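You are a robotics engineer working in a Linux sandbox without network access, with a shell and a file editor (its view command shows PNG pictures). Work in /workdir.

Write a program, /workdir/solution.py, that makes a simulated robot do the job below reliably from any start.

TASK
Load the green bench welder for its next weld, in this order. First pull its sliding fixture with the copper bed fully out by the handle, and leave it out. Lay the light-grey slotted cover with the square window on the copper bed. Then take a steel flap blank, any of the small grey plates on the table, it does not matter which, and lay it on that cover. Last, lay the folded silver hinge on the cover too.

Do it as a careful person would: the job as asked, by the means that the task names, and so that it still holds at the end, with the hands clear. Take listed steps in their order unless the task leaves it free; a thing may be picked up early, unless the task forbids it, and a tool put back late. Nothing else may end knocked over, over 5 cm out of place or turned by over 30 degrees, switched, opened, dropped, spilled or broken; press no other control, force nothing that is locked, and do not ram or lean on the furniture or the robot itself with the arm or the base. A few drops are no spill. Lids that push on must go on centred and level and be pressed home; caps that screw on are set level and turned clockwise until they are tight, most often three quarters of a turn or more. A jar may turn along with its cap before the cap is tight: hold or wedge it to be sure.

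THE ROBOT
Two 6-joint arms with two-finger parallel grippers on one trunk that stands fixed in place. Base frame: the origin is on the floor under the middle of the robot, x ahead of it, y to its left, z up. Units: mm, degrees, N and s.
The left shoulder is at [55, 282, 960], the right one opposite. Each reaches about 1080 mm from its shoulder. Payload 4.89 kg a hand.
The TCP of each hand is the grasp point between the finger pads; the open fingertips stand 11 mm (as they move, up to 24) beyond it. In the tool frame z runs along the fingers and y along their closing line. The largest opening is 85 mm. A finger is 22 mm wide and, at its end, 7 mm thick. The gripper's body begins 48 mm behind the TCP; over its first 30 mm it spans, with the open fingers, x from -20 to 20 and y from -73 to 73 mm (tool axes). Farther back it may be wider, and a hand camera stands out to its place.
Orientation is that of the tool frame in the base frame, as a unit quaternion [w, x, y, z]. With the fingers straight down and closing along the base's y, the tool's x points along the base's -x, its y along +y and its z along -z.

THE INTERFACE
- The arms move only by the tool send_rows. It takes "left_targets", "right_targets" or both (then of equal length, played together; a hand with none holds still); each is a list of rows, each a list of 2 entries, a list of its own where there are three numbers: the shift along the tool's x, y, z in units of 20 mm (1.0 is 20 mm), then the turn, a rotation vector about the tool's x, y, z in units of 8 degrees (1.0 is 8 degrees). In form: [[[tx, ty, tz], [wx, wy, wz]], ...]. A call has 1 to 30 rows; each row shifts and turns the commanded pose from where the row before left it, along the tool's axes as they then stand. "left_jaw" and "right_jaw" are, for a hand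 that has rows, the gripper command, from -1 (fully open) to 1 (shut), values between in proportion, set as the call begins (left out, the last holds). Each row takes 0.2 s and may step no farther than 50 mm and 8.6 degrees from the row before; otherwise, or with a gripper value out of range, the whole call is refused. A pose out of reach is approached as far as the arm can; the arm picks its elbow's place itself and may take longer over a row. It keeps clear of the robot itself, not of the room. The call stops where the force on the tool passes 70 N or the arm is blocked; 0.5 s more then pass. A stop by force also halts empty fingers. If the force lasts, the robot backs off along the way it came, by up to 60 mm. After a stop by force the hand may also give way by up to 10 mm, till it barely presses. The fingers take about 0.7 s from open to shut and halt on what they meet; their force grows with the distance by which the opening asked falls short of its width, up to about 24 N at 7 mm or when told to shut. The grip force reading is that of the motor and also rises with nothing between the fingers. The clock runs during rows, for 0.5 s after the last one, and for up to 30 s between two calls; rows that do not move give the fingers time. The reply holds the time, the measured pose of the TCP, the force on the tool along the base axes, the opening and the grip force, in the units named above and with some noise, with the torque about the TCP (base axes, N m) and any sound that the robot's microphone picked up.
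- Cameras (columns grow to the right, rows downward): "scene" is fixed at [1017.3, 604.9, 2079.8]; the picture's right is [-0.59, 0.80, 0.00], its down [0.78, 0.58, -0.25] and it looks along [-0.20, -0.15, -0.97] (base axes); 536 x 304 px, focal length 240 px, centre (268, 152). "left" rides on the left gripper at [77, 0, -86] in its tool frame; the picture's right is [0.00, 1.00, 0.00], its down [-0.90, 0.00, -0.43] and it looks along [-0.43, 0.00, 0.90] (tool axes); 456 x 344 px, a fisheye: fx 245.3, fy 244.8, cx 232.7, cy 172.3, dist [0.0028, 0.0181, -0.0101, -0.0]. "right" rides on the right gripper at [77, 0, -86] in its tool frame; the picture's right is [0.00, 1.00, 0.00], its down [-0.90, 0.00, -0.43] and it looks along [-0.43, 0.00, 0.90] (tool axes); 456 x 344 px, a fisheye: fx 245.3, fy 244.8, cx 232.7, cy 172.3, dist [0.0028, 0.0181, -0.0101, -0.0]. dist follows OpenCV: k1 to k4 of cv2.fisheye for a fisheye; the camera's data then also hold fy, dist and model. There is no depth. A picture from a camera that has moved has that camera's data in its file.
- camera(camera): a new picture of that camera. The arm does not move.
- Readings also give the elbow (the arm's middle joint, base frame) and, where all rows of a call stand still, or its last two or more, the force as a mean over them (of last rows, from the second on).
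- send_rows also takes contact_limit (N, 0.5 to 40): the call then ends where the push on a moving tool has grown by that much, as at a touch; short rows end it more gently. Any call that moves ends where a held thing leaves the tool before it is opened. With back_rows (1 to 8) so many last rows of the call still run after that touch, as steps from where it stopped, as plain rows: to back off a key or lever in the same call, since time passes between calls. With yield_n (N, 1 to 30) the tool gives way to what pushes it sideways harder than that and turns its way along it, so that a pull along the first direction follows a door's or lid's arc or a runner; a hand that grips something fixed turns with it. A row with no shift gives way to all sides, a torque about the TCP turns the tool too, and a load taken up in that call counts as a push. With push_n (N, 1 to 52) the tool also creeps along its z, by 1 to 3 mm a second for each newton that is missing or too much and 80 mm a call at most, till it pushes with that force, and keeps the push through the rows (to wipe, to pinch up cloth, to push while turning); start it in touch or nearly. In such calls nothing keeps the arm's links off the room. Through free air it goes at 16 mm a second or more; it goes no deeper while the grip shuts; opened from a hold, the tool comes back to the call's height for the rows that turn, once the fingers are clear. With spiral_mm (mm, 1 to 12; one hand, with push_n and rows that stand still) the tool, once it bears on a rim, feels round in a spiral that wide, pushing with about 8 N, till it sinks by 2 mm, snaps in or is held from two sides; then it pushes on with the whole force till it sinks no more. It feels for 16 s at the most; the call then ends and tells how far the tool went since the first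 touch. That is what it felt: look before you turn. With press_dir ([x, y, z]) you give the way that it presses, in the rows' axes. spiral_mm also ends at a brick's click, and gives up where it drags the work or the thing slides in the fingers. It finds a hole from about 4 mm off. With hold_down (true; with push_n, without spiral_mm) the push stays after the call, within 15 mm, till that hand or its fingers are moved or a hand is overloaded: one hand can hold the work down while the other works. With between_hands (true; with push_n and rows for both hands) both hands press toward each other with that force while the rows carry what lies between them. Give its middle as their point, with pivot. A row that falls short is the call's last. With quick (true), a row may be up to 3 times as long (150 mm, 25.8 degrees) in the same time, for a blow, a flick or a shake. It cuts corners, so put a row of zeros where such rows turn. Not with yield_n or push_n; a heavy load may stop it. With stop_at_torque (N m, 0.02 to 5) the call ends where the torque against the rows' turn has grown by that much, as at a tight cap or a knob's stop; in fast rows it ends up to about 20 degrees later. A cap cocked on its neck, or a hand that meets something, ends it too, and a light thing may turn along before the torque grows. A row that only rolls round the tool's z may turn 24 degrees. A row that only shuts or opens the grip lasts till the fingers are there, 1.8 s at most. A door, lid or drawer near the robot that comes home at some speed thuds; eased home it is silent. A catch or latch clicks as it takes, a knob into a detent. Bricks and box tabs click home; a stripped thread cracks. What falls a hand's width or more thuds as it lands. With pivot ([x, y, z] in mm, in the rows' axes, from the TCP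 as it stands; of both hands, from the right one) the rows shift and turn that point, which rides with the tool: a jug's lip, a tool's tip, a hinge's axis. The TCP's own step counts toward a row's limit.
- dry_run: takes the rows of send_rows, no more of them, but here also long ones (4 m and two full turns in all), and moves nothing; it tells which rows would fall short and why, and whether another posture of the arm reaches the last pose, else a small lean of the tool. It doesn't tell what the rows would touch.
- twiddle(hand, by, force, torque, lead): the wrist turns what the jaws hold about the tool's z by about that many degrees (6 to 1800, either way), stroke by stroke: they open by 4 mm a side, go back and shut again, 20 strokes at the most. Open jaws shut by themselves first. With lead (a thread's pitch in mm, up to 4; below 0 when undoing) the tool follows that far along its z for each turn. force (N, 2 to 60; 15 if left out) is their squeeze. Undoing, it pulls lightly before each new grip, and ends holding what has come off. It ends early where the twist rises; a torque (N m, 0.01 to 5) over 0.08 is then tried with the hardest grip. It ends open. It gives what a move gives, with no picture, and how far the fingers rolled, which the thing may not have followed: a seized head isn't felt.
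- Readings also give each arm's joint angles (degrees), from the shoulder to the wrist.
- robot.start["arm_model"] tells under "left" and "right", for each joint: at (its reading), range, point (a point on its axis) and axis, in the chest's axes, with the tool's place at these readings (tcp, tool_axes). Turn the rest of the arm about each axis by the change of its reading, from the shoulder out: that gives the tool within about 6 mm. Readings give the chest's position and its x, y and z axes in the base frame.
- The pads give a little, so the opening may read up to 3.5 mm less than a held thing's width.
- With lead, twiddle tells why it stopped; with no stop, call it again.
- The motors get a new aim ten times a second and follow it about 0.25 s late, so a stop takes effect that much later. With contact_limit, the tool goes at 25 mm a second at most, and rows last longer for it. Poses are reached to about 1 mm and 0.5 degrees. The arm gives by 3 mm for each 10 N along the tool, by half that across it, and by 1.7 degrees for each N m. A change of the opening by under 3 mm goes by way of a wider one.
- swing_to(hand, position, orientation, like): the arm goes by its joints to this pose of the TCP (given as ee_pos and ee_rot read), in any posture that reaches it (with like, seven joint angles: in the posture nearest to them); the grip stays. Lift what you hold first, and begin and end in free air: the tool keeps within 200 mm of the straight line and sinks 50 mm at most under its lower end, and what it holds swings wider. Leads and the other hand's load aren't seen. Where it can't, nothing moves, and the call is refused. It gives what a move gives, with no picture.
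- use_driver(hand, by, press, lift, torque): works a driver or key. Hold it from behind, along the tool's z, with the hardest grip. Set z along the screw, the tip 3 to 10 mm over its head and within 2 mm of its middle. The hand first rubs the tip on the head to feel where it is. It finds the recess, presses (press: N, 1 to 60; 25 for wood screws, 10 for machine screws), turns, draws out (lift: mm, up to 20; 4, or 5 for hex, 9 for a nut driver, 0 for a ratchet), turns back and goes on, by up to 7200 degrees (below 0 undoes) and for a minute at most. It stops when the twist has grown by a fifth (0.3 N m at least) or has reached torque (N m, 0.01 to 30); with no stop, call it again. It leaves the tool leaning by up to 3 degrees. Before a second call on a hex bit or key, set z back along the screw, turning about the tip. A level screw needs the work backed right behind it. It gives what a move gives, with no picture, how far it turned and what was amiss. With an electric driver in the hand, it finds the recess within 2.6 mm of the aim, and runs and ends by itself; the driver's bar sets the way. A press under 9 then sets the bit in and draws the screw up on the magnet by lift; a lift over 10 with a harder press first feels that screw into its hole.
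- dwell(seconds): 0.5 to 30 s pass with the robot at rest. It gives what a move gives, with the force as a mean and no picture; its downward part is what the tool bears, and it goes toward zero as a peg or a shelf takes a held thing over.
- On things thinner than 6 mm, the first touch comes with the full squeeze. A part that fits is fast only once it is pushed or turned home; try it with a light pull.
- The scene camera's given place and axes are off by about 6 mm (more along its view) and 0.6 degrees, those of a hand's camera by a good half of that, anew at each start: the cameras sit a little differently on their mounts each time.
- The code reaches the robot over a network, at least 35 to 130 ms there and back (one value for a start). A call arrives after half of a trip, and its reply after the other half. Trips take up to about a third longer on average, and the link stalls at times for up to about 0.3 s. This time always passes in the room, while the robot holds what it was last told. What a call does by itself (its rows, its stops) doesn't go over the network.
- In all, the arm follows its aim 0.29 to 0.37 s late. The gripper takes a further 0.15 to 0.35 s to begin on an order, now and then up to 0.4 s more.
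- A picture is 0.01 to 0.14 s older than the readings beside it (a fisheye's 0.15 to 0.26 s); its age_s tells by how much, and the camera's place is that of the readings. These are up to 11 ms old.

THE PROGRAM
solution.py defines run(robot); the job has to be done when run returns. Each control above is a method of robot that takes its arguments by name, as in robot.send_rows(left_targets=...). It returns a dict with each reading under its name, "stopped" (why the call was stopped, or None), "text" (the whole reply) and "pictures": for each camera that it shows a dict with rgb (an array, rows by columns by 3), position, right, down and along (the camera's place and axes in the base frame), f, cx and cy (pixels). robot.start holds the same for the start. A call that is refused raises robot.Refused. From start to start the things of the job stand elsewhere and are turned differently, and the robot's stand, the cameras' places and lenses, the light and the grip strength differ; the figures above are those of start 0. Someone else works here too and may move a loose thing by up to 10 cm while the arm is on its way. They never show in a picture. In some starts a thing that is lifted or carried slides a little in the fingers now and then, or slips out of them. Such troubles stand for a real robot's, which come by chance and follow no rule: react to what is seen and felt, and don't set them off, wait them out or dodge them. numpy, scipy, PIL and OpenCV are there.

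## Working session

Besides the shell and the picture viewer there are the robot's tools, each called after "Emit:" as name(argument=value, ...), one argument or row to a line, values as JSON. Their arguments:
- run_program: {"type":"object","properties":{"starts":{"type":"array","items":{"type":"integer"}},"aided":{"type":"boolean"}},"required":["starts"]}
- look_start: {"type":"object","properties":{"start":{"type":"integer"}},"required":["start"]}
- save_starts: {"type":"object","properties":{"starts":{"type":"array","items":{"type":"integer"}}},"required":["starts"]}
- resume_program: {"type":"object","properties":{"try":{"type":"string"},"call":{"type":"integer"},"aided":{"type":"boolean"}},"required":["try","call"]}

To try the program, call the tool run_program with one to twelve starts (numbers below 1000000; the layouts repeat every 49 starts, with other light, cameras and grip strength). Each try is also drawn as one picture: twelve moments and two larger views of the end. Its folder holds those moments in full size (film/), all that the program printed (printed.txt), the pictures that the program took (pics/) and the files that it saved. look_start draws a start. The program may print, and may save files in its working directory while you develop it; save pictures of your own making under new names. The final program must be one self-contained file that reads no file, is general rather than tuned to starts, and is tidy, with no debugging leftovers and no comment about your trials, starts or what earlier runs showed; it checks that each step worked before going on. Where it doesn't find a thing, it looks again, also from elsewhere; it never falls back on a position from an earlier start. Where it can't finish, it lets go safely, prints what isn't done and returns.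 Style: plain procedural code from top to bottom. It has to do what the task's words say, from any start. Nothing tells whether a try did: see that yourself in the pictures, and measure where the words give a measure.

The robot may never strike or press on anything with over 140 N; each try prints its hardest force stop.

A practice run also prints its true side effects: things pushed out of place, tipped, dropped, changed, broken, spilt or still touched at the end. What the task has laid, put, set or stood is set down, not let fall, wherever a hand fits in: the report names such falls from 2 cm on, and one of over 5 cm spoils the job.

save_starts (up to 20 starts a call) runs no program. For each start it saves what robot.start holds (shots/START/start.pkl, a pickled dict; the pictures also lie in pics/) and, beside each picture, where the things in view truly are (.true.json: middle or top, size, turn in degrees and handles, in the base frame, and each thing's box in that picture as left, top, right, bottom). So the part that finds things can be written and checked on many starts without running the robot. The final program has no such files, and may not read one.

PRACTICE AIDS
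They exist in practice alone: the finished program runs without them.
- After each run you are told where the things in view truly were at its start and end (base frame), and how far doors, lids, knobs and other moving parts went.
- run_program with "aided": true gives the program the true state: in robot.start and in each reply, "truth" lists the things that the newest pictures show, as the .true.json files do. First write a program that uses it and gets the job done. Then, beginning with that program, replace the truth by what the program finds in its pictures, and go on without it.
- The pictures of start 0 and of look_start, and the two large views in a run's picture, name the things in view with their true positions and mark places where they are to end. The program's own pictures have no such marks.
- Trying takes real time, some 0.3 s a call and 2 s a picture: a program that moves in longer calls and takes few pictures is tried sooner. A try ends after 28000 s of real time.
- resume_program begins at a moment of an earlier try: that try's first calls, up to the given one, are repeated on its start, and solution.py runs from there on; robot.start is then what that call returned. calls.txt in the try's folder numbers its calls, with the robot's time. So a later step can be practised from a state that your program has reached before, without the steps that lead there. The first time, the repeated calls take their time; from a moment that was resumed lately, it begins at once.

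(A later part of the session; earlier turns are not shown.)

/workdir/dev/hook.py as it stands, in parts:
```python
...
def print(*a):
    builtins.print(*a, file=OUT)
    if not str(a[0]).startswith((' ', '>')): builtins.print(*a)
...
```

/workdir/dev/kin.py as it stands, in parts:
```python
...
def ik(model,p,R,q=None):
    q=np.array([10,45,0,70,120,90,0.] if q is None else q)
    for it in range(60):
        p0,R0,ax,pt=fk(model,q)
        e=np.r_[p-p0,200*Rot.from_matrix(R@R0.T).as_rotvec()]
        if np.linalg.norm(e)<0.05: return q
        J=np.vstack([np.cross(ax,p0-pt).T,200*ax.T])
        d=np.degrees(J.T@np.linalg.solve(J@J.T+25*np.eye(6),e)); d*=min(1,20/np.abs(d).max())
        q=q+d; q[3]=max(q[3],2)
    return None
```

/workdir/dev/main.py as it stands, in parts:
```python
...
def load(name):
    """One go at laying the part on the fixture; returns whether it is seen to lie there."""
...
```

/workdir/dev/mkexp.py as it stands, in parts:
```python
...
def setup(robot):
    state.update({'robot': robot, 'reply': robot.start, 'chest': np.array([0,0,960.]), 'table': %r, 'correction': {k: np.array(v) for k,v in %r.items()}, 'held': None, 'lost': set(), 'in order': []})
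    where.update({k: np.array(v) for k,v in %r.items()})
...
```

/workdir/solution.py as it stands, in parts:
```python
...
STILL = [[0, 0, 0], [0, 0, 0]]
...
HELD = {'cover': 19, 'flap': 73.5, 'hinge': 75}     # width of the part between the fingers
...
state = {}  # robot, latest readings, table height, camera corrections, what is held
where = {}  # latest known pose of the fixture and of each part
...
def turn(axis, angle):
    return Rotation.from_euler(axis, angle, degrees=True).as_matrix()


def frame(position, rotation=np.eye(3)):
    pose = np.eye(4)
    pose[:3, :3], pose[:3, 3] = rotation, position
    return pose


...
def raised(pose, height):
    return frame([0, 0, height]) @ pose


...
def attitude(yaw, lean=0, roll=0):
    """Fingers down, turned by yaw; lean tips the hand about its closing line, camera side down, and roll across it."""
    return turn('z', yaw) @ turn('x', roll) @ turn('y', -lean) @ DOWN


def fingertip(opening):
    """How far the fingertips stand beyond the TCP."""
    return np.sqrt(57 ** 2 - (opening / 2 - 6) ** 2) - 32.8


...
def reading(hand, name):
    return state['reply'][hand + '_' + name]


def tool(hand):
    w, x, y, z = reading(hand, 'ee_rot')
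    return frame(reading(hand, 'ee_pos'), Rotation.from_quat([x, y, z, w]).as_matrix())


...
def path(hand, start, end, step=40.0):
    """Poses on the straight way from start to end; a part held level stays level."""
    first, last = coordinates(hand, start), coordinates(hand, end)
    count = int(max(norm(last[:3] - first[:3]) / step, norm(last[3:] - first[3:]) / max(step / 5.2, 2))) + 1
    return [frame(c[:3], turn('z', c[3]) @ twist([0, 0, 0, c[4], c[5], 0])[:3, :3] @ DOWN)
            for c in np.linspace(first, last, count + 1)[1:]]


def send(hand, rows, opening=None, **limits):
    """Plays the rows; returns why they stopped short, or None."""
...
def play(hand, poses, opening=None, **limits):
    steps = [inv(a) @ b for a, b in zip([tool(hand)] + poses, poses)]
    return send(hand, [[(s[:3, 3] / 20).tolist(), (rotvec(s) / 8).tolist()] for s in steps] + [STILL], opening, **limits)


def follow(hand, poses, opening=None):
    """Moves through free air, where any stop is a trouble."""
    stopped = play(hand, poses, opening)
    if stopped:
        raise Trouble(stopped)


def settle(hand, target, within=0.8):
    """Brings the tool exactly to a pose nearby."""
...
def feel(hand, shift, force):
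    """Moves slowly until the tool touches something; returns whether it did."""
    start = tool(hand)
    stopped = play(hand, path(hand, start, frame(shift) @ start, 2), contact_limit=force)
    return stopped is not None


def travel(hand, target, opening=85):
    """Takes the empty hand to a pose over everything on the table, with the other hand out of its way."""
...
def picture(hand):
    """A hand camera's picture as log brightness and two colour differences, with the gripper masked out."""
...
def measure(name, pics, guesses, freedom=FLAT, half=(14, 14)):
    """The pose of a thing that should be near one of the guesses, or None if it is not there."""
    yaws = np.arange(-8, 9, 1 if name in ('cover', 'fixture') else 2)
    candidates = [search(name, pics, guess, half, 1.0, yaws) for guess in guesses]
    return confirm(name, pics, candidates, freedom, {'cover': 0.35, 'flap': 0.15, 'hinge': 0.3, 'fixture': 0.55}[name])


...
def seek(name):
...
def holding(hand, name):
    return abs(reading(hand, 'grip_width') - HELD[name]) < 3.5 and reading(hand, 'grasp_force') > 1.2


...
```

```bash
cd /workdir && cat dev/e7.py; echo ------; cat dev/hook.py; echo ------; cat dev/mkexp.py; echo -----; cat dev/off.py; echo ----; cat dev/vw.py; ls runs
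```

```text
def trial(W, lean, extra, squeeze, pre):
    hand='right'; HELD['flap']=W-0.5; opening=W+6
    yaw=0 if W==74 else 90
    grip=frame([0,0,0],attitude(yaw,lean))@frame([-11*np.sign(lean),0,-fingertip(W-.5)])
    travel(hand, raised(where['flap'] @ grip, 25), opening)
    p=measure('flap',[picture(hand)],[where['flap']])
    if p is None: seek('flap'); return 'lost'
    where['flap']=p; target=p@grip
    settle(hand, raised(target,8))
    feel(hand,[0,0,-17],4); z0=tool(hand)[2,3]
    if extra: play(hand,[raised(tool(hand),-extra)])
    if pre: send(hand,[STILL]*2,W+pre)
    s=send(hand,[STILL]*4,W+squeeze)
    o='F%.0f w%.1f g%.0f'%(reading(hand,'force')[2],reading(hand,'grip_width')-W,reading(hand,'grasp_force'))
    s=s or play(hand,path(hand,tool(hand),raised(tool(hand),16),4))
    if s or not holding(hand,'flap'):
        play(hand,[raised(tool(hand),10)]); send(hand,[STILL]*3,opening); return o+' MISS'
    t=tool(hand); s=play(hand,[frame(d)@t for d in ([0,0,20],[0,0,0],[30,0,0],[-15,0,0],[0,30,0],[0,-15,0],[0,0,0])])
    if s or not holding(hand,'flap'):
        send(hand,[STILL]*3,opening); return o+' FELL'
    feel(hand,[0,0,-25],3); send(hand,[STILL]*3,opening); play(hand,[raised(tool(hand),10)])
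    return o+' ok'
def run(robot):
    setup(robot); where['flap']=frame([670,-220,state['table']])
    for v in VARIANTS:
        print(v,' | '.join(trial(*v) for _ in range(5)))
VARIANTS=[(74,25,0,-2.3,0),(74,25,0,-2.1,1),(74,25,2,-2.1,1),(74,25,0,-1.3,1.8),(74,-40,1,-2.1,1),(66,25,0,-2.3,0),(66,25,2,-2.3,0),(66,25,0,-2.1,1),(66,25,2,-2.1,1),(66,25,2,-4,0),(66,0,2,-2.1,1)]
------


# ======== development hooks ========
import pickle, time
np.set_printoptions(precision=2, suppress=True, linewidth=170)
MOVES = []; LOG = []; TRUE = {}; TAG = ['']
NM = {'slotted vent cover': 'cover', 'steel flap blank': 'flap', 'butt hinge': 'hinge', 'welding nest': 'fixture'}
def _desc(p):
    return 'None' if p is None else '%s yaw %.2f tilt %s' % (p[:3, 3], yaw_of(p), np.degrees(np.arcsin(p[2, :2])))
class _Robot:
    def __init__(s, r): s.r = r; s.start = r.start; s.Refused = r.Refused; s.n = 0
    def camera(s, **k):
        s.n += 1
        r = s.r.camera(**k); s.last = r; s.truth = {}
        for t in r.get('truth', []):
            c = t.get('centre', t.get('top'))
            if t['name'] in NM and not (t['name'] == 'steel flap blank' and c[1] > 560): s.truth[NM[t['name']]] = t
        return r
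    def send_rows(s, **k):
        s.n += 1
        r = s.r.send_rows(**k); h = 'left' if 'left_targets' in k else 'right'
        MOVES.append(dict(n=s.n, tag=TAG[-1], hand=h, args=k, reply={a: b for a, b in r.items() if a.startswith(h) or a in ('stopped', 'time_s')}))
        if r['stopped'] or (len(k[h + '_targets']) > 2 and all(x == STILL for x in k[h + '_targets'])):
            print('   #%d' % s.n, h, 'stop:', 'TOUCH' if 'as much as was asked' in str(r['stopped']) else r['stopped'], 'p', r[h + '_ee_pos'], 'F', r[h + '_force'], 'w', r[h + '_grip_width'], 'g', r[h + '_grasp_force'])
        return r
_picture = picture
def picture(hand):
    p = _picture(hand); R = state['robot']
    p['id'] = len(LOG)
    LOG.append(dict(tag=TAG[-1], call=R.n, shot=R.last['pictures'][hand], hand=hand, truth=R.truth, tool=tool(hand), width=reading(hand, 'grip_width'),
                    corr=state['correction'][hand], table=state['table'], where=dict(where)))
    return p
CALLS = []
def _wrap(fn, show):
    f = globals()[fn]
    def g(*a, **k):
        TAG.append(fn + ':' + ','.join(x for x in a if isinstance(x, str))); t = time.process_time()
        try:
            if show is None: print('>', TAG[-1], '#%d t=%.0f' % (state['robot'].n, state['reply']['time_s']))
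            r = f(*a, **k)
        finally: tag = TAG.pop()
        if show: show(tag, a, r, time.process_time() - t)
        return r
    globals()[fn] = g
def _true(name, pics):
    t = ([LOG[p['id']]['truth'][name] for p in pics if name in LOG[p['id']]['truth']] or [None])[-1]
    return '' if not t else 'TRUE %s %s %s' % (t.get('centre', t.get('top')), t.get('yaw'), t.get('tilt', ''))
def _confirm(tag, a, r, dt):
    CALLS.append(dict(tag=TAG[:], name=a[0], ids=[p['id'] for p in a[1]], pose=TRUE['fit'], ok=r is not None))
    print('  fit', a[0], '#%d' % state['robot'].n, _desc(TRUE['fit']), 'OK' if r is not None else 'NO', 'match %.2f' % TRUE.get('score', 0), _true(a[0], a[1]))
_wrap('confirm', _confirm)
_wrap('fit', lambda tag, a, r, dt: TRUE.update(fit=r))
_wrap('search', lambda tag, a, r, dt: TRUE.update(score=r[0]))
_wrap('solve_mount', lambda tag, a, r, dt: print('  mount', a[0], r, state['correction'][a[0]][:3, 3], rotvec(state['correction'][a[0]]), '%.2f' % state['table'], 'cpu %.1f' % dt))
_wrap('plan', lambda tag, a, r, dt: print('  plan', a[0], a[1], r and (r[0], 'grip', r[1][:3, 3], r[1][:3, 2], 'goal', _desc(r[2]))))
for _f in ('calibrate', 'survey', 'seek', 'take', 'carry', 'lay', 'set_aside', 'pull_fixture', 'view_fixture', 'load', 'still_in_order'):
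    _wrap(_f, None)
_run = run
import io, builtins
OUT = io.StringIO()
def print(*a):
    builtins.print(*a, file=OUT)
    if not str(a[0]).startswith((' ', '>')): builtins.print(*a)
def run(robot):
    try: _run(_Robot(robot))
    finally:
        pickle.dump(dict(MOVES=MOVES, LOG=LOG, CALLS=CALLS, corr=state['correction'], table=state['table']), open('log.pkl', 'wb'))
        open('trace.txt', 'w').write(OUT.getvalue())
        print('end', state['robot'].n, 'calls', state['reply']['time_s'], 's')
------
# usage: mkexp.py RUN expfile  -> solution.py = main + state of that run + experiment
from off import *
g=L('runs/%s/log.pkl'%sys.argv[1]); W=g['LOG'][int(sys.argv[3]) if len(sys.argv)>3 else -1]['where']
pre='''
np.set_printoptions(precision=2, suppress=True, linewidth=170)
def setup(robot):
    state.update({'robot': robot, 'reply': robot.start, 'chest': np.array([0,0,960.]), 'table': %r, 'correction': {k: np.array(v) for k,v in %r.items()}, 'held': None, 'lost': set(), 'in order': []})
    where.update({k: np.array(v) for k,v in %r.items()})
'''%(float(g['table']),{k:v.tolist() for k,v in g['corr'].items()},{k:v.tolist() for k,v in W.items()})
open('solution.py','w').write(open('dev/main.py').read()+pre+open(sys.argv[2]).read())
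-----
import sys,pickle,time; sys.path.insert(0,'/workdir/dev')
import main as M
from main import *
np.set_printoptions(precision=2, suppress=True, linewidth=170)
def L(f): return pickle.load(open(f,'rb'))
class Fake:
    def camera(s,camera): return {'pictures':{camera:s.shot}}
def mk(shot,hand,T,w):
    f=Fake(); f.shot=shot; q=Rotation.from_matrix(T[:3,:3]).as_quat()
    state.update(robot=f,reply={hand+'_ee_pos':T[:3,3],hand+'_ee_rot':[q[3],*q[:3]],hand+'_grip_width':w},chest=np.array([0,0,960.]))
    p=picture(hand); p['rgb']=shot['rgb']; return p
def desc(p): return 'None' if p is None else '%s yaw %.2f tilt %s' % (p[:3, 3], yaw_of(p), np.degrees(np.arcsin(p[2, :2])))
def overlay(p,items=(),sc=2,text=''):
    im=p['rgb'][...,::-1].copy(); im[p['clear']==0]=im[p['clear']==0]*0.7+np.array([60,0,0])
    im=cv2.resize(im,None,fx=sc,fy=sc,interpolation=cv2.INTER_CUBIC)
    for n,T in items:
        if T is None: continue
        for u in project(p,apply(T,EDGES[n][:,:3])):
            u=(u+0.5)*sc-0.5
            if 0<=u[0]<im.shape[1]-1 and 0<=u[1]<im.shape[0]-1: im[int(round(u[1])),int(round(u[0]))]=(0,255,0)
            if sc>=2 and 0<=u[0]<im.shape[1]-2 and 0<=u[1]<im.shape[0]-1: im[int(round(u[1])),int(round(u[0]))+1]=(0,255,0)
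    cv2.putText(im,text,(5,15),0,0.5,(0,255,255),1)
    return im
def sheet(ims,cols,out='/workdir/dev/a.png'):
    ims=list(ims)
    while len(ims)%cols: ims.append(ims[0]*0)
    cv2.imwrite(out,np.vstack([np.hstack(ims[i:i+cols]) for i in range(0,len(ims),cols)]))
def load_log(d):
    g=L(d+'/log.pkl'); state['correction']=g['corr']; state['table']=g['table']
    g['pics']=[mk(a['shot'],a['hand'],a['tool'],a['width']) for a in g['LOG']]
    return g
----
from off import *
# usage: run:call[:k] ...  shows the fits made at that call
ims=[]
for a in sys.argv[1:]:
    d,*ns=a.split(':'); g=load_log('runs/'+d)
    for n in ns:
        for i,e in enumerate(g['LOG']):
            if e['call']==int(n):
                it=[(c['name'],c['pose']) for c in g['CALLS'] if i in c['ids']]
                ims.append(overlay(g['pics'][i],it,1.5,'%s #%s %s'%(d,n,e['tag'])))
sheet(ims,3)
002_start1
004_start0
005_start0
006_start19
007_start19
008_start7
009_start0
009_start11
009_start13
009_start15
009_start16
009_start17
009_start26
009_start27
009_start3
009_start5
009_start6
009_start9
010_start0
011_start11
011_start13
011_start15
011_start26
011_start27
011_start3
011_start5
011_start6
012_start1
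012_start2
012_start4
012_start7
012_start8
012_start9
013_start4
```

Emit:
resume_program(
  try="012_start7",
  call=109,
  aided=true,
)

```text
start 7: the program ran to its end; ended at 1155 s after 609 calls; force stops 0; side effects: none; picture: runs/014_start7/film.png
truly, at the start (base frame, mm): welding shuttle middle [1007.0, -40.0, 778.0], slid to 0.0 (shut 0.0, open 105.0); slotted vent cover middle [618.0, 260.0, 754.0], turned 33.0 degrees; welding nest top [1010.0, -40.0, 786.0], turned -90.0 degrees; steel flap blank middle [670.0, -220.0, 751.0], turned 0.0 degrees; butt hinge middle [620.0, -74.0, 753.0], turned 2.0 degrees; steel flap blank middle [952.0, 884.0, 755.0], turned -73.0 degrees; steel flap blank middle [1016.0, 919.0, 756.0], turned -64.0 degrees; steel flap blank middle [1115.0, 865.0, 758.0], turned -33.0 degrees; steel flap blank middle [1073.0, 757.0, 760.0], turned -71.0 degrees; steel flap blank middle [1091.0, 776.0, 761.0], turned -66.0 degrees; steel flap blank middle [1092.0, 691.0, 757.0], turned -112.0 degrees; steel flap blank middle [1096.0, 697.0, 757.0], turned -106.0 degrees; steel flap blank middle [1104.0, 714.0, 759.0], turned -107.0 degrees; steel flap blank middle [1112.0, 730.0, 759.0], turned -90.0 degrees; steel flap blank middle [1123.0, 743.0, 758.0], turned -90.0 degrees; steel flap blank middle [1130.0, 758.0, 758.0], turned -109.0 degrees
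truly, at the end (base frame, mm): welding shuttle middle [902.0, -40.0, 778.0], slid to 105.0 (shut 0.0, open 105.0); slotted vent cover middle [904.0, -41.0, 790.0], turned -180.0 degrees; welding nest top [905.0, -40.0, 786.0], turned -90.0 degrees; steel flap blank middle [681.0, -184.0, 751.0], turned -4.0 degrees; butt hinge middle [620.0, -74.0, 753.0], turned 2.0 degrees; steel flap blank middle [952.0, 884.0, 755.0], turned -73.0 degrees; steel flap blank middle [1016.0, 919.0, 756.0], turned -64.0 degrees; steel flap blank middle [1115.0, 865.0, 758.0], turned -33.0 degrees; steel flap blank middle [1073.0, 757.0, 760.0], turned -71.0 degrees; steel flap blank middle [1091.0, 776.0, 761.0], turned -66.0 degrees; steel flap blank middle [1092.0, 691.0, 757.0], turned -112.0 degrees; steel flap blank middle [1096.0, 697.0, 757.0], turned -106.0 degrees; steel flap blank middle [1104.0, 714.0, 759.0], turned -107.0 degrees; steel flap blank middle [1112.0, 730.0, 759.0], turned -90.0 degrees; steel flap blank middle [1123.0, 743.0, 758.0], turned -90.0 degrees; steel flap blank middle [1130.0, 758.0, 758.0], turned -109.0 degrees
truly, parts that move: welding shuttle slides from 0 (shut) to 105 (open) mm: 0 at the start, 0 to 105 on the way, 105 at the end
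(74, 25, 0, -2.3, 0) F7 w-0.7 g6 MISS | F7 w-0.5 g5 ok | F6 w-0.7 g15 MISS | F5 w-0.8 g6 ok | F6 w-0.3 g5 ok
(74, 25, 0, -2.1, 1) F6 w-0.4 g5 ok | F6 w-0.5 g4 MISS | F6 w-0.4 g3 FELL | F8 w-0.2 g4 MISS | F5 w-0.8 g7 MISS
(74, 25, 2, -2.1, 1) F9 w-0.8 g4 ok | F9 w-0.4 g4 ok | F9 w-0.2 g4 ok | F10 w-0.6 g4 ok | F7 w-0.9 g3 MISS
(74, 25, 0, -1.3, 1.8) F6 w-0.7 g6 ok | F8 w-0.4 g6 ok | F7 w-0.3 g6 ok | F4 w-0.5 g1 MISS | F3 w-1.1 g1 MISS
(74, -40, 1, -2.1, 1) F1 w-0.4 g5 ok | F10 w-0.3 g7 ok | F8 w-0.4 g6 ok | F8 w-0.6 g5 ok | F8 w-0.5 g6 ok
(66, 25, 0, -2.3, 0) F3 w-0.7 g5 ok | F5 w-0.5 g4 ok | F7 w-1.1 g2 MISS | F2 w-1.7 g0 MISS | F5 w-0.9 g5 ok
(66, 25, 2, -2.3, 0) F11 w-0.6 g8 ok | F9 w-0.5 g6 ok | F10 w-0.8 g5 ok | F10 w0.0 g8 ok | F10 w-0.2 g8 ok
(66, 25, 0, -2.1, 1) F7 w-0.4 g5 ok | F7 w-0.3 g6 ok | F2 w-1.8 g0 MISS | F4 w-0.2 g6 MISS | F2 w-1.7 g0 MISS
(66, 25, 2, -2.1, 1) F10 w-0.4 g7 ok | F10 w-0.5 g5 FELL | F8 w-0.7 g5 ok | F10 w-0.6 g6 ok | F11 w-0.4 g4 ok
(66, 25, 2, -4, 0) F8 w-0.8 g11 ok | F10 w-0.6 g11 ok | F10 w-0.7 g14 ok | F10 w-0.8 g14 FELL | F9 w-0.7 g13 ok
(66, 0, 2, -2.1, 1) F9 w-1.2 g4 MISS | F8 w-1.1 g2 MISS | F12 w-2.2 g5 MISS | F5 w-1.2 g1 MISS | F10 w-2.0 g5 MISS
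```

```bash
cd /workdir && cat runs/013_start4/printed.txt | cut -c1-220; ls runs/013_start4 runs/014_start7; head -c 1500 runs/014_start7/calls.txt; tail -5 runs/014_start7/calls.txt
```

```text
(25, 0, 71.7) dz2.1 F1/4 w73.6 g5 > w73.2 g3.6 ok | dz2.3 F1/5 w74.0 g5 > w74.0 g3.9 FELL | dz2.3 F1/4 w73.5 g5 > w73.5 g3.7 ok
(25, 1.5, 71.7) dz3.5 F4/14 w69.7 g25 MISS | dz2.7 F5/8 w72.8 g2 MISS | dz2.0 F4/9 w73.5 g5 > w73.5 g4.1 FELL
(25, 3, 71.7) dz2.1 F7/12 w73.6 g7 > w73.6 g4.9 ok | dz2.1 F6/11 w73.8 g5 > w73.8 g3.7 FELL | dz2.2 F5/14 w73.9 g8 > w73.2 g5.7 ok
(25, 5, 71.7) dz2.8 F12/2 w73.5 g9 MISS | dz2.1 F8/14 w73.3 g8 > w73.0 g5.5 ok | dz2.5 F13/14 w73.3 g8 > w73.3 g4.5 ok
(25, 3, 70) dz2.5 F6/12 w73.0 g13 > w73.0 g11.9 FELL | dz2.1 F6/12 w73.1 g13 > w73.1 g11.3 ok | dz2.4 F6/12 w73.2 g14 > w72.7 g13.0 ok
(25, 5, 68) dz2.6 F9/17 w73.0 g21 > w72.6 g19.0 FELL | dz3.4 F10/17 w70.5 g9 MISS | dz3.7 F12/17 w70.5 g12 MISS
(12, 3, 71.7) dz2.4 F8/3 w73.3 g5 MISS | dz2.5 F9/14 w74.0 g6 > w73.1 g4.0 ok | dz2.5 F6/11 w73.1 g4 > w73.1 g3.6 ok
(35, 3, 71.7) dz2.2 F4/3 w72.8 g1 MISS | dz2.0 F5/12 w73.6 g8 > w73.3 g5.2 ok | dz2.0 F8/12 w73.8 g8 > w73.8 g6.5 ok
(0, 3, 71.7) dz2.7 F7/11 w73.0 g5 MISS | dz2.7 F6/14 w72.4 g5 MISS | dz2.6 F6/13 w72.8 g5 MISS
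runs/013_start4:
calls.txt
film
film.png
pics
printed.txt
solution.py

runs/014_start7:
calls.txt
film
film.png
pics
printed.txt
solution.py
1 2.9 s send_rows
2 5.2 s send_rows
3 5.2 s camera
4 7.5 s send_rows
5 7.7 s camera
6 10.6 s send_rows
7 10.6 s camera
8 12.9 s send_rows
9 13.1 s camera
10 15.0 s send_rows
11 15.1 s camera
12 18.4 s send_rows
13 18.4 s camera
14 20.6 s send_rows
15 20.7 s camera
16 24.0 s send_rows
17 24.0 s camera
18 26.1 s send_rows
19 26.2 s camera
20 30.2 s send_rows
21 30.2 s camera
22 32.1 s send_rows
23 32.2 s camera
24 39.9 s send_rows
25 43.8 s send_rows
26 43.9 s camera
27 46.2 s send_rows
28 46.2 s camera
29 49.2 s send_rows
30 49.3 s camera
31 51.6 s send_rows
32 51.6 s camera
33 53.5 s send_rows
34 53.6 s camera
35 57.0 s send_rows
36 57.0 s camera
37 59.1 s send_rows
38 59.2 s camera
39 62.6 s send_rows
40 62.6 s camera
41 64.7 s send_rows
42 64.8 s camera
43 68.7 s send_rows
44 68.8 s camera
45 70.9 s send_rows
46 71.0 s camera
47 79.9 s send_rows
48 80.0 s camera
49 83.5 s send_rows
50 83.6 s camera
51 97.8 s send_rows
52 99.0 s send_rows
53 101.5 s send_rows
54 103.4 s send_rows
55 110.0 s send_rows
56 116.2 s send_rows
57 118.0 s send_rows
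58 119.7 s send_rows
59 123.8 s send_rows
60 123.9 s camera
61 127.4 s send_rows
62 127.5 s camera
63 133.2 s send_rows
64 133.2 s camera
65 135.4 s send_rows
66 135.6 s camera
67 136.9 s send_rows
68 138.0 s send_rows
69 139.1 s send_rows
70 141.5 s send_rows
71 142.5 s send_rows
72 144.8 s send_rows
73 146.7 s send_rows
74 146.8 s camera
75 154.9 s send_rows
76 157.8 s send_rows
77 158.9 s send_rows
78 159.0 s camera
79 162.4 s send_ro714 1147.7 s send_rows
715 1149.8 s send_rows
716 1151.7 s send_rows
717 1152.8 s send_rows
718 1154.5 s send_rows
```

```bash
cd /workdir && cat > dev/e8.py <<'EOF'
import json
DATA=[]
def sense(hand):
    T=tool(hand)
    return dict(F=list(reading(hand,'force')), M=(T[:3,:3].T@np.array(reading(hand,'wrist_torque'))).tolist(), w=reading(hand,'grip_width'), g=reading(hand,'grasp_force'), z=T[2,3], roll=float(np.degrees(T[2,1])))
def trial(W, lean, extra, squeeze, roll):
    hand='right'; HELD['flap']=W-0.5; opening=W+6
    yaw=0 if W==74 else 90
    grip=frame([0,0,0],turn('z',yaw)@attitude(0,lean,roll))@frame([-11*np.sign(lean),0,-fingertip(W-.5)])
    travel(hand, raised(where['flap'] @ grip, 25), opening)
    p=measure('flap',[picture(hand)],[where['flap']])
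    if p is None: seek('flap'); return
    where['flap']=p; target=p@grip
    d=dict(W=W,lean=lean,extra=extra,squeeze=squeeze,roll=roll,zt=target[2,3]); DATA.append(d)
    settle(hand, raised(target,8)); send(hand,[STILL]*3); d['free']=sense(hand)
    feel(hand,[0,0,-17],4); d['touch']=sense(hand)
    play(hand,[raised(tool(hand),-extra)]+[raised(tool(hand),-extra)]*3); d['press']=sense(hand)
    s=send(hand,[STILL]*4,W+squeeze); d['shut']=sense(hand)
    s=s or play(hand,path(hand,tool(hand),raised(tool(hand),16),4)); d['lift']=sense(hand)
    if s or not holding(hand,'flap'):
        play(hand,[raised(tool(hand),10)]); send(hand,[STILL]*3,opening); d['r']='MISS'; return
    t=tool(hand); s=play(hand,[frame(x)@t for x in ([0,0,20],[0,0,0],[30,0,0],[-15,0,0],[0,30,0],[0,-15,0],[0,0,0])]); d['shake']=sense(hand)
    if s or not holding(hand,'flap'):
        send(hand,[STILL]*3,opening); d['r']='FELL'; return
    d['r']='ok'
    goal=frame([670,-220,state['table']])@grip
    follow(hand,path(hand,tool(hand),raised(goal,14)))
    feel(hand,[0,0,-25],3); send(hand,[STILL]*3,opening); play(hand,[raised(tool(hand),10)]); where['flap']=frame([670,-220,state['table']])
def run(robot):
    setup(robot); where['flap']=frame([670,-220,state['table']]); rng=np.random.default_rng(1)
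    try:
        for i in range(140):
            try: trial(int(rng.choice([66,74])),int(rng.choice([20,35])),float(rng.choice([1.5,3,5])),float(rng.choice([-2.3,-3.5,-5])),0)
            except Trouble as e: print(e)
    finally:
        json.dump(DATA,open('data.json','w'))
        print({r:sum(d.get('r')==r for d in DATA) for r in ('ok','MISS','FELL')})
EOF
python3 dev/mkexp.py 012_start7 dev/e8.py; grep -n "wrist_torque" runs/014_start7/solution.py | head -2
```

```text
(no output)
```

Emit:
resume_program(
  try="012_start7",
  call=109,
  aided=false,
)

```text
start 7: the program ran to its end; ended at 3155 s after 1776 calls; force stops 0; side effects: none; picture: runs/015_start7/film.png
truly, at the start (base frame, mm): welding shuttle middle [1007.0, -40.0, 778.0], slid to 0.0 (shut 0.0, open 105.0); slotted vent cover middle [618.0, 260.0, 754.0], turned 33.0 degrees; welding nest top [1010.0, -40.0, 786.0], turned -90.0 degrees; steel flap blank middle [670.0, -220.0, 751.0], turned 0.0 degrees; butt hinge middle [620.0, -74.0, 753.0], turned 2.0 degrees; steel flap blank middle [952.0, 884.0, 755.0], turned -73.0 degrees; steel flap blank middle [1016.0, 919.0, 756.0], turned -64.0 degrees; steel flap blank middle [1115.0, 865.0, 758.0], turned -33.0 degrees; steel flap blank middle [1073.0, 757.0, 760.0], turned -71.0 degrees; steel flap blank middle [1091.0, 776.0, 761.0], turned -66.0 degrees; steel flap blank middle [1092.0, 691.0, 757.0], turned -112.0 degrees; steel flap blank middle [1096.0, 697.0, 757.0], turned -106.0 degrees; steel flap blank middle [1104.0, 714.0, 759.0], turned -107.0 degrees; steel flap blank middle [1112.0, 730.0, 759.0], turned -90.0 degrees; steel flap blank middle [1123.0, 743.0, 758.0], turned -90.0 degrees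; steel flap blank middle [1130.0, 758.0, 758.0], turned -109.0 degrees
truly, at the end (base frame, mm): welding shuttle middle [902.0, -40.0, 778.0], slid to 105.0 (shut 0.0, open 105.0); slotted vent cover middle [904.0, -41.0, 790.0], turned -180.0 degrees; welding nest top [905.0, -40.0, 786.0], turned -90.0 degrees; steel flap blank middle [671.0, -221.0, 751.0], turned 0.0 degrees; butt hinge middle [620.0, -74.0, 753.0], turned 2.0 degrees; steel flap blank middle [1115.0, 865.0, 758.0], turned -33.0 degrees; steel flap blank middle [1073.0, 757.0, 760.0], turned -71.0 degrees; steel flap blank middle [1091.0, 776.0, 761.0], turned -66.0 degrees; steel flap blank middle [1092.0, 691.0, 757.0], turned -112.0 degrees; steel flap blank middle [1096.0, 697.0, 757.0], turned -106.0 degrees; steel flap blank middle [1104.0, 714.0, 759.0], turned -107.0 degrees; steel flap blank middle [1112.0, 730.0, 759.0], turned -90.0 degrees; steel flap blank middle [1123.0, 743.0, 758.0], turned -90.0 degrees; steel flap blank middle [1130.0, 758.0, 758.0], turned -109.0 degrees; steel flap blank middle [1130.0, 772.0, 759.0], turned -109.0 degrees; steel flap blank middle [1141.0, 785.0, 759.0], turned -115.0 degrees
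truly, parts that move: welding shuttle slides from 0 (shut) to 105 (open) mm: 0 at the start, 0 to 105 on the way, 105 at the end
{'ok': 93, 'MISS': 22, 'FELL': 24}
```

```bash
cd /workdir && cat > dev/an8.py <<'EOF'
import json,sys,numpy as np
np.set_printoptions(precision=2, suppress=True, linewidth=170)
D=[d for r in sys.argv[1:] for d in json.load(open('runs/%s/data.json'%r)) if 'r' in d]
def cnt(S): return '%d/%d/%d'%tuple(sum(d['r']==r for d in S) for r in('ok','MISS','FELL'))
for k in D[0]:
    if isinstance(D[0][k],(int,float)) and k!='zt': print(k,{v:cnt([d for d in D if d[k]==v]) for v in sorted({d[k] for d in D})})
for a,b in (('W','lean'),('extra','squeeze')):
  print(a,b,{(v,u):cnt([d for d in D if d[a]==v and d[b]==u]) for v in sorted({d[a] for d in D}) for u in sorted({d[b] for d in D})})
if 1:
  for d in sorted(D,key=lambda d:d['r'])[:70]:
    f=d['free']; 
    print(d['r'],d['W'],d['lean'],d['extra'],d['squeeze'],'|',' | '.join('F%.0f Mx%.2f z%.1f w%.1f g%.0f'%(d[k]['F'][2]-f['F'][2],d[k]['M'][0]-f['M'][0],d[k]['z']-d['zt'],d[k]['w']-d['W'],d[k]['g']) for k in('press','shut')),'| w%.1f g%.0f'%(d['lift']['w']-d['W'],d['lift']['g']))
EOF
python3 dev/an8.py 015_start7
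```

```text
W {66: '48/15/10', 74: '45/7/14'}
lean {20: '52/11/7', 35: '41/11/17'}
extra {1.5: '21/9/8', 3.0: '30/9/7', 5.0: '42/4/9'}
squeeze {-5.0: '25/13/9', -3.5: '37/1/9', -2.3: '31/8/6'}
roll {0: '93/22/24'}
W lean {(66, 20): '26/6/3', (66, 35): '22/9/7', (74, 20): '26/5/4', (74, 35): '19/2/10'}
extra squeeze {(1.5, -5.0): '4/4/3', (1.5, -3.5): '11/0/4', (1.5, -2.3): '6/5/1', (3.0, -5.0): '7/5/2', (3.0, -3.5): '11/1/4', (3.0, -2.3): '12/3/1', (5.0, -5.0): '14/4/4', (5.0, -3.5): '15/0/1', (5.0, -2.3): '13/0/4'}
FELL 66 20 1.5 -3.5 | F3 Mx-0.02 z-2.2 w6.8 g1 | F7 Mx-0.06 z-0.1 w-0.5 g11 | w-0.5 g10
FELL 74 20 3.0 -3.5 | F7 Mx-0.01 z-2.4 w6.2 g2 | F12 Mx-0.03 z-0.1 w-0.8 g10 | w-0.8 g8
FELL 74 35 1.5 -5.0 | F4 Mx0.04 z-2.4 w6.9 g1 | F9 Mx0.14 z-0.1 w-1.1 g17 | w-1.1 g15
FELL 66 35 5.0 -5.0 | F13 Mx-0.06 z-2.1 w6.6 g4 | F18 Mx0.00 z0.0 w-0.5 g17 | w-1.2 g15
FELL 66 35 5.0 -5.0 | F13 Mx-0.13 z-2.2 w6.8 g3 | F18 Mx-0.19 z0.1 w-1.1 g19 | w-1.2 g16
FELL 74 35 1.5 -3.5 | F3 Mx0.06 z-2.1 w6.1 g0 | F10 Mx0.01 z-0.1 w-0.4 g11 | w-0.6 g9
FELL 66 35 5.0 -2.3 | F11 Mx-0.05 z-2.3 w7.0 g3 | F16 Mx-0.17 z-0.3 w-0.3 g7 | w-0.3 g6
FELL 74 35 5.0 -5.0 | F11 Mx-0.07 z-2.4 w6.6 g2 | F17 Mx-0.05 z-0.1 w-0.7 g20 | w-1.3 g16
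FELL 74 35 5.0 -2.3 | F10 Mx-0.04 z-2.6 w7.1 g3 | F16 Mx-0.02 z-0.3 w0.0 g9 | w0.0 g7
FELL 74 35 3.0 -5.0 | F7 Mx-0.01 z-2.4 w7.0 g2 | F12 Mx0.19 z-0.1 w-0.8 g16 | w-1.6 g15
FELL 66 20 5.0 -2.3 | F10 Mx-0.17 z-2.5 w6.4 g3 | F16 Mx-0.20 z-0.3 w-0.2 g5 | w-1.0 g4
FELL 74 35 1.5 -3.5 | F3 Mx-0.07 z-2.4 w6.9 g0 | F10 Mx0.01 z-0.1 w-0.2 g11 | w-0.2 g10
FELL 74 35 1.5 -3.5 | F2 Mx0.12 z-2.1 w5.8 g1 | F8 Mx0.05 z-0.1 w-0.4 g10 | w-1.3 g8
FELL 74 35 1.5 -2.3 | F4 Mx0.04 z-2.2 w6.2 g1 | F9 Mx0.01 z-0.1 w-0.7 g7 | w-0.7 g5
FELL 74 35 1.5 -5.0 | F4 Mx-0.07 z-2.6 w6.8 g1 | F10 Mx-0.06 z0.1 w-0.7 g17 | w-0.9 g15
FELL 74 20 1.5 -5.0 | F3 Mx0.02 z-2.7 w6.9 g0 | F11 Mx-0.05 z0.0 w-0.6 g17 | w-1.3 g15
FELL 74 20 3.0 -2.3 | F6 Mx-0.01 z-2.6 w6.3 g1 | F14 Mx0.02 z-0.1 w-1.1 g13 | w-1.1 g3
FELL 74 35 3.0 -3.5 | F7 Mx0.09 z-2.5 w6.7 g1 | F12 Mx0.07 z-0.2 w-0.4 g11 | w-0.4 g10
FELL 66 35 3.0 -5.0 | F7 Mx-0.12 z-2.1 w7.2 g2 | F14 Mx-0.12 z0.1 w-1.3 g14 | w-1.3 g15
FELL 66 35 5.0 -3.5 | F12 Mx-0.14 z-2.3 w7.1 g3 | F17 Mx0.02 z0.0 w-0.5 g14 | w-0.8 g12
FELL 66 35 3.0 -3.5 | F7 Mx0.08 z-2.0 w7.2 g1 | F13 Mx0.10 z0.0 w-0.5 g10 | w-0.5 g9
FELL 74 20 3.0 -3.5 | F7 Mx-0.02 z-3.1 w7.2 g2 | F14 Mx-0.13 z-0.1 w-0.7 g13 | w-0.7 g12
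FELL 66 35 5.0 -2.3 | F12 Mx0.05 z-2.2 w7.3 g3 | F18 Mx-0.08 z-0.2 w-0.7 g9 | w-0.8 g6
FELL 66 20 5.0 -5.0 | F10 Mx-0.20 z-2.2 w6.8 g4 | F16 Mx-0.02 z-0.3 w-0.7 g17 | w-1.6 g14
MISS 74 20 3.0 -2.3 | F5 Mx-0.02 z-2.8 w6.9 g2 | F12 Mx0.03 z-0.1 w-0.5 g9 | w-1.8 g0
MISS 74 35 5.0 -5.0 | F10 Mx-0.02 z-2.6 w7.1 g3 | F15 Mx-0.03 z-0.1 w-0.9 g18 | w-6.2 g0
MISS 66 35 5.0 -5.0 | F12 Mx-0.13 z-2.2 w6.9 g4 | F18 Mx-0.17 z-0.1 w-0.9 g20 | w-5.1 g0
MISS 74 35 1.5 -5.0 | F5 Mx0.11 z-2.1 w5.8 g1 | F10 Mx0.03 z0.2 w-1.3 g15 | w-5.6 g0
MISS 66 35 3.0 -5.0 | F7 Mx-0.16 z-2.0 w6.8 g2 | F12 Mx-0.23 z0.0 w-0.8 g17 | w-4.3 g0
MISS 66 35 1.5 -2.3 | F4 Mx0.12 z-2.0 w6.3 g1 | F8 Mx-0.05 z0.2 w-1.5 g2 | w-1.5 g2
MISS 66 20 1.5 -2.3 | F4 Mx-0.04 z-2.2 w6.4 g1 | F12 Mx-0.18 z0.0 w-0.6 g14 | w-2.5 g0
MISS 66 35 3.0 -5.0 | F9 Mx-0.05 z-1.9 w6.7 g2 | F14 Mx-0.13 z0.0 w-1.4 g16 | w-5.1 g0
MISS 66 20 1.5 -2.3 | F6 Mx0.04 z-2.0 w6.1 g1 | F10 Mx-0.01 z-0.2 w-0.5 g6 | w-0.5 g6
MISS 66 35 5.0 -5.0 | F13 Mx-0.03 z-2.1 w6.8 g3 | F19 Mx-0.10 z0.0 w-0.8 g20 | w-1.4 g0
MISS 74 20 1.5 -2.3 | F1 Mx0.04 z-2.6 w6.5 g0 | F6 Mx-0.09 z1.5 w-2.5 g0 | w-2.3 g1
MISS 74 20 1.5 -5.0 | F0 Mx-0.00 z-2.7 w6.2 g1 | F8 Mx0.09 z0.5 w-1.7 g15 | w-5.3 g0
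MISS 74 20 3.0 -5.0 | F7 Mx0.06 z-2.7 w7.0 g2 | F13 Mx0.02 z0.0 w-1.3 g14 | w-5.5 g0
MISS 66 20 5.0 -5.0 | F10 Mx-0.21 z-2.6 w7.2 g4 | F17 Mx-0.19 z-0.2 w-0.9 g20 | w-5.0 g0
MISS 66 35 1.5 -5.0 | F4 Mx-0.07 z-1.9 w6.5 g1 | F8 Mx-0.10 z0.0 w-1.1 g16 | w-6.1 g0
MISS 66 35 1.5 -2.3 | F4 Mx-0.08 z-2.1 w5.9 g2 | F0 Mx0.03 z1.8 w-2.1 g0 | w-2.1 g0
MISS 66 35 1.5 -5.0 | F6 Mx-0.13 z-2.1 w6.9 g2 | F11 Mx-0.01 z0.0 w-0.7 g18 | w-4.8 g0
MISS 66 35 3.0 -5.0 | F7 Mx-0.03 z-1.9 w6.4 g1 | F14 Mx-0.22 z-0.1 w-1.0 g17 | w-2.2 g0
MISS 66 20 3.0 -3.5 | F6 Mx0.16 z-1.9 w6.5 g2 | F13 Mx0.18 z0.2 w-2.9 g3 | w-3.6 g0
MISS 74 20 3.0 -2.3 | F6 Mx-0.01 z-2.9 w7.1 g2 | F11 Mx-0.02 z-0.1 w-0.7 g7 | w-2.8 g0
MISS 66 20 3.0 -2.3 | F6 Mx-0.02 z-2.0 w6.8 g2 | F11 Mx-0.10 z-0.2 w-0.9 g9 | w-1.9 g0
MISS 66 20 3.0 -5.0 | F6 Mx-0.16 z-2.3 w6.6 g1 | F11 Mx-0.12 z0.2 w-1.0 g16 | w-6.2 g0
ok 66 35 5.0 -5.0 | F13 Mx-0.11 z-2.2 w7.2 g3 | F20 Mx-0.22 z-0.1 w-0.9 g17 | w-0.9 g15
ok 66 20 5.0 -5.0 | F11 Mx-0.14 z-2.3 w6.6 g3 | F16 Mx-0.18 z-0.3 w-0.8 g18 | w-1.0 g15
ok 66 20 5.0 -3.5 | F12 Mx-0.02 z-2.4 w6.4 g5 | F16 Mx-0.13 z-0.2 w-0.6 g11 | w-0.6 g8
ok 66 35 1.5 -3.5 | F6 Mx-0.00 z-1.9 w6.4 g1 | F8 Mx-0.06 z-0.2 w-0.8 g11 | w-0.8 g10
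ok 74 35 1.5 -2.3 | F4 Mx-0.07 z-2.4 w6.3 g1 | F8 Mx-0.16 z-0.1 w-0.4 g6 | w-0.4 g6
ok 74 35 5.0 -3.5 | F9 Mx0.01 z-2.5 w6.9 g3 | F16 Mx0.23 z-0.3 w-0.3 g11 | w-1.2 g8
ok 74 20 3.0 -5.0 | F5 Mx-0.06 z-2.6 w6.7 g2 | F12 Mx-0.05 z0.0 w-0.7 g17 | w-1.0 g16
ok 66 35 1.5 -2.3 | F3 Mx-0.09 z-1.6 w6.1 g0 | F6 Mx-0.14 z-0.2 w-0.7 g5 | w-0.6 g5
ok 66 20 1.5 -5.0 | F5 Mx0.04 z-2.2 w6.1 g2 | F10 Mx-0.03 z0.3 w-0.9 g14 | w-1.4 g13
ok 66 35 5.0 -2.3 | F13 Mx-0.15 z-2.0 w6.3 g3 | F17 Mx-0.15 z-0.1 w-0.2 g7 | w-0.2 g7
ok 74 20 1.5 -5.0 | F3 Mx-0.14 z-2.8 w6.7 g1 | F9 Mx-0.07 z0.4 w-1.6 g12 | w-1.6 g12
ok 66 35 1.5 -2.3 | F2 Mx0.05 z-2.1 w6.5 g0 | F6 Mx-0.04 z-0.2 w-0.5 g5 | w-0.5 g5
ok 66 35 3.0 -5.0 | F8 Mx-0.02 z-2.1 w6.4 g2 | F12 Mx-0.07 z0.1 w-0.7 g18 | w-0.7 g16
ok 66 35 5.0 -5.0 | F14 Mx-0.15 z-2.0 w6.3 g3 | F17 Mx-0.14 z-0.4 w-1.2 g18 | w-1.2 g16
ok 66 20 5.0 -3.5 | F12 Mx-0.13 z-2.9 w7.6 g4 | F18 Mx-0.04 z-0.3 w-0.9 g14 | w-1.3 g8
ok 74 20 3.0 -2.3 | F7 Mx0.03 z-2.5 w6.4 g2 | F13 Mx0.03 z-0.2 w-0.2 g5 | w-0.2 g4
ok 66 35 5.0 -2.3 | F11 Mx-0.17 z-2.1 w6.8 g3 | F15 Mx0.05 z-0.3 w-0.4 g7 | w-0.8 g5
ok 66 35 3.0 -3.5 | F6 Mx-0.19 z-2.1 w6.7 g2 | F12 Mx-0.14 z-0.3 w-0.3 g11 | w-0.8 g9
ok 66 20 3.0 -5.0 | F5 Mx0.01 z-2.4 w6.4 g1 | F12 Mx-0.05 z0.0 w-1.1 g15 | w-1.4 g13
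ok 74 20 3.0 -5.0 | F6 Mx-0.03 z-2.7 w6.3 g2 | F12 Mx0.06 z0.0 w-1.5 g18 | w-1.5 g16
ok 66 20 3.0 -2.3 | F6 Mx-0.06 z-2.3 w6.8 g2 | F11 Mx-0.07 z-0.2 w-1.1 g8 | w-1.1 g7
ok 74 20 5.0 -2.3 | F10 Mx0.09 z-3.0 w7.3 g4 | F17 Mx0.06 z-0.6 w-0.4 g7 | w-0.8 g3
ok 66 20 5.0 -3.5 | F11 Mx-0.22 z-2.5 w6.7 g3 | F16 Mx-0.29 z-0.5 w-0.8 g13 | w-0.8 g11
ok 74 20 1.5 -3.5 | F5 Mx-0.04 z-2.9 w7.4 g1 | F10 Mx0.04 z0.0 w-0.8 g10 | w-0.8 g9
```

```bash
cd /workdir && for s in 1 2 8; do grep -n "load:flap\|take:flap" runs/012_start$s/trace.txt | head -2; done
python3 - <<'EOF'
s=open('/workdir/dev/e8.py').read()
s=s.replace("range(140)","range(60)").replace("trial(int(rng.choice([66,74])),int(rng.choice([20,35])),float(rng.choice([1.5,3,5])),float(rng.choice([-2.3,-3.5,-5])),0)","trial(int(rng.choice([66,74])),int(rng.choice([12,25])),4.0,-3.5,0)")
s=s.replace("setup(robot); where['flap']=frame([670,-220,state['table']]);","setup(robot); HOME[:]=[*(where['welder'][:2,3]-[340,180]),state['table']]; where['flap']=frame(HOME);").replace("frame([670,-220,state['table']])","frame(HOME)").replace("DATA=[]","DATA=[]; HOME=[]")
open('/workdir/dev/e8.py','w').write(s)
EOF
python3 dev/mkexp.py 012_start1 dev/e8.py
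```

```text
49:> load:flap #103 t=213
52:> load:flap #118 t=221
50:> load:flap #108 t=212
62:> load:flap #122 t=237
```

Emit:
resume_program(
  try="012_start1",
  call=103,
  aided=false,
)

```text
start 1: the program ran to its end; ended at 1681 s after 828 calls; force stops 0; side effects: none; picture: runs/016_start1/film.png
truly, at the start (base frame, mm): welding shuttle middle [1057.0, -90.0, 778.0], slid to 0.0 (shut 0.0, open 105.0); slotted vent cover middle [742.0, 393.0, 754.0], turned 169.0 degrees; welding nest top [1060.0, -90.0, 786.0], turned -90.0 degrees; steel flap blank middle [720.0, -270.0, 751.0], turned 0.0 degrees; butt hinge middle [640.0, 19.0, 753.0], turned -135.0 degrees; steel flap blank middle [1165.0, 815.0, 758.0], turned -33.0 degrees; steel flap blank middle [1123.0, 707.0, 760.0], turned -71.0 degrees; steel flap blank middle [1141.0, 726.0, 761.0], turned -66.0 degrees; steel flap blank middle [1142.0, 641.0, 757.0], turned -112.0 degrees; steel flap blank middle [1146.0, 647.0, 757.0], turned -106.0 degrees; steel flap blank middle [1154.0, 664.0, 759.0], turned -107.0 degrees; steel flap blank middle [1162.0, 680.0, 759.0], turned -90.0 degrees; steel flap blank middle [1173.0, 693.0, 758.0], turned -90.0 degrees; steel flap blank middle [1180.0, 708.0, 758.0], turned -109.0 degrees; steel flap blank middle [1180.0, 722.0, 759.0], turned -109.0 degrees; steel flap blank middle [1190.0, 735.0, 759.0], turned -115.0 degrees
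truly, at the end (base frame, mm): welding shuttle middle [952.0, -90.0, 778.0], slid to 105.0 (shut 0.0, open 105.0); slotted vent cover middle [955.0, -88.0, 793.0], turned -180.0 degrees; welding nest top [955.0, -90.0, 786.0], turned -90.0 degrees; steel flap blank middle [720.0, -270.0, 751.0], turned 0.0 degrees; butt hinge middle [640.0, 19.0, 753.0], turned -135.0 degrees; steel flap blank middle [1165.0, 815.0, 758.0], turned -33.0 degrees; steel flap blank middle [1123.0, 707.0, 760.0], turned -71.0 degrees; steel flap blank middle [1141.0, 726.0, 761.0], turned -66.0 degrees; steel flap blank middle [1142.0, 641.0, 757.0], turned -112.0 degrees; steel flap blank middle [1146.0, 647.0, 757.0], turned -106.0 degrees; steel flap blank middle [1154.0, 664.0, 759.0], turned -107.0 degrees; steel flap blank middle [1162.0, 680.0, 759.0], turned -90.0 degrees; steel flap blank middle [1173.0, 693.0, 758.0], turned -90.0 degrees; steel flap blank middle [1180.0, 708.0, 758.0], turned -109.0 degrees; steel flap blank middle [1180.0, 722.0, 759.0], turned -109.0 degrees; steel flap blank middle [1190.0, 735.0, 759.0], turned -115.0 degrees
truly, parts that move: welding shuttle slides from 0 (shut) to 105 (open) mm: 0 at the start, 0 to 105 on the way, 105 at the end
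{'ok': 52, 'MISS': 0, 'FELL': 8}
```

```bash
cd /workdir && sed -n 36,60p runs/012_start1/trace.txt | cut -c1-200; python3 dev/an8.py 016_start1 | head -18
```

```text
> take:right,cover #81 t=168
  fit cover #84 [745.25 210.87 749.88] yaw 179.89 tilt [ 0. -0.] OK match 0.89 TRUE [746.0, 211.0, 754.0] 180.0 0
  fit cover #86 [745.3  210.77 749.88] yaw 179.87 tilt [ 0. -0.] OK match 0.83 TRUE [746.0, 211.0, 754.0] 180.0 0
   #89 right stop: TOUCH p [702.3, 220.3, 775.4] F [0.1, 0.6, 0.6] w 36.1 g 0.3
   #91 right stop: None p [701.8, 221.1, 777.6] F [0.6, -1.0, -0.1] w 18.3 g 29.1
  fit cover #93 [744.63 209.86 766.51] yaw 179.87 tilt [-0.38 -0.02] OK match 0.76 TRUE [745.0, 210.0, 770.0] 180.0 0
> carry:right,cover #93 t=190
> lay:right,cover #94 t=197
  fit cover #96 [954.89 -89.72 795.86] yaw 179.96 tilt [-0.02 -0.24] OK match 0.68 TRUE [955.0, -89.0, 800.0] -180.0 0
   #97 right stop: TOUCH p [911.4, -80.2, 813.6] F [0.0, -0.7, -0.1] w 18.3 g 29.3
   #98 right stop: None p [911.2, -79.1, 813.3] F [0.5, 0.2, 0.7] w 37.7 g 0.1
> view_fixture: #99 t=205
  fit cover #103 [954.43 -89.29 786.05] yaw -179.76 tilt [-0.12 -0.09] OK match 0.89 TRUE [955.0, -89.0, 790.0] -180.0 0
> load:flap #103 t=213
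  plan flap ['right'] ('right', 'grip', array([ 3.55,  0.  , 18.42]), array([ 0.42,  0.  , -0.91]), 'goal', '[ 967.62 -133.24  794.05] yaw 0.24 tilt [0. 0.]')
> take:right,flap #103 t=213
  fit flap #105 [ 719.7  -269.85  749.88] yaw -0.03 tilt [ 0. -0.] OK match 0.69 TRUE [720.0, -270.0, 751.0] 0.0 0
  fit flap #107 [ 719.75 -269.64  749.88] yaw 0.00 tilt [ 0. -0.] OK match 0.67 TRUE [720.0, -270.0, 751.0] 0.0 0
   #111 right stop: TOUCH p [723.6, -269.4, 766.1] F [0.3, 0.8, 1.4] w 80.4 g 0.1
   #112 right stop: None p [723.6, -269.2, 769.1] F [-0.5, 0.4, 7.4] w 72.4 g 26.0
  fit flap #114 [ 720.35 -268.68  764.32] yaw 0.07 tilt [ 0.12 -0.03] OK match 0.53 TRUE [721.0, -269.0, 765.0] 0.0 0
> carry:right,flap #114 t=230
> lay:right,flap #115 t=235
  fit flap #117 [ 967.54 -134.08  803.26] yaw -0.58 tilt [-0.1  -0.02] OK match 0.40 TRUE [968.0, -134.0, 804.0] 0.0 0
   #118 right stop: TOUCH p [971.5, -134.7, 812.5] F [0.5, -0.4, 0.4] w 73.5 g 2.9
W {66: '27/0/6', 74: '25/0/2'}
lean {12: '24/0/2', 25: '28/0/6'}
extra {4.0: '52/0/8'}
squeeze {-3.5: '52/0/8'}
roll {0: '52/0/8'}
W lean {(66, 12): '14/0/2', (66, 25): '13/0/4', (74, 12): '10/0/0', (74, 25): '15/0/2'}
extra squeeze {(4.0, -3.5): '52/0/8'}
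FELL 66 12 4.0 -3.5 | F9 Mx-0.09 z-2.1 w7.1 g4 | F13 Mx-0.05 z0.1 w-0.7 g11 | w-0.7 g9
FELL 66 25 4.0 -3.5 | F10 Mx-0.16 z-2.0 w7.3 g3 | F14 Mx-0.15 z-0.0 w-0.5 g10 | w-0.9 g8
FELL 66 25 4.0 -3.5 | F10 Mx-0.00 z-0.1 w-0.2 g0 | F14 Mx-0.15 z-0.0 w-0.2 g9 | w-0.8 g8
FELL 66 25 4.0 -3.5 | F11 Mx-0.12 z-1.8 w6.1 g3 | F14 Mx-0.16 z0.3 w-1.1 g8 | w-1.1 g7
FELL 74 25 4.0 -3.5 | F8 Mx0.04 z-2.7 w7.4 g2 | F15 Mx-0.08 z0.2 w-0.4 g10 | w-0.9 g8
FELL 66 25 4.0 -3.5 | F11 Mx-0.11 z-2.1 w7.4 g2 | F16 Mx-0.14 z0.1 w-0.2 g10 | w-0.9 g8
FELL 74 25 4.0 -3.5 | F8 Mx-0.04 z-2.4 w6.7 g3 | F14 Mx0.06 z0.4 w-0.4 g10 | w-1.0 g8
FELL 66 12 4.0 -3.5 | F10 Mx-0.21 z-2.3 w7.3 g3 | F15 Mx-0.17 z0.3 w-0.7 g9 | w-0.7 g8
ok 66 25 4.0 -3.5 | F9 Mx-0.12 z-2.1 w7.2 g2 | F13 Mx-0.19 z0.3 w-0.5 g10 | w-0.9 g8
ok 74 25 4.0 -3.5 | F7 Mx-0.21 z-2.4 w7.2 g3 | F14 Mx-0.10 z-0.1 w-0.5 g10 | w-0.7 g8
ok 66 12 4.0 -3.5 | F8 Mx-0.17 z-2.2 w7.3 g2 | F12 Mx-0.35 z0.2 w-1.2 g10 | w-1.2 g8
```

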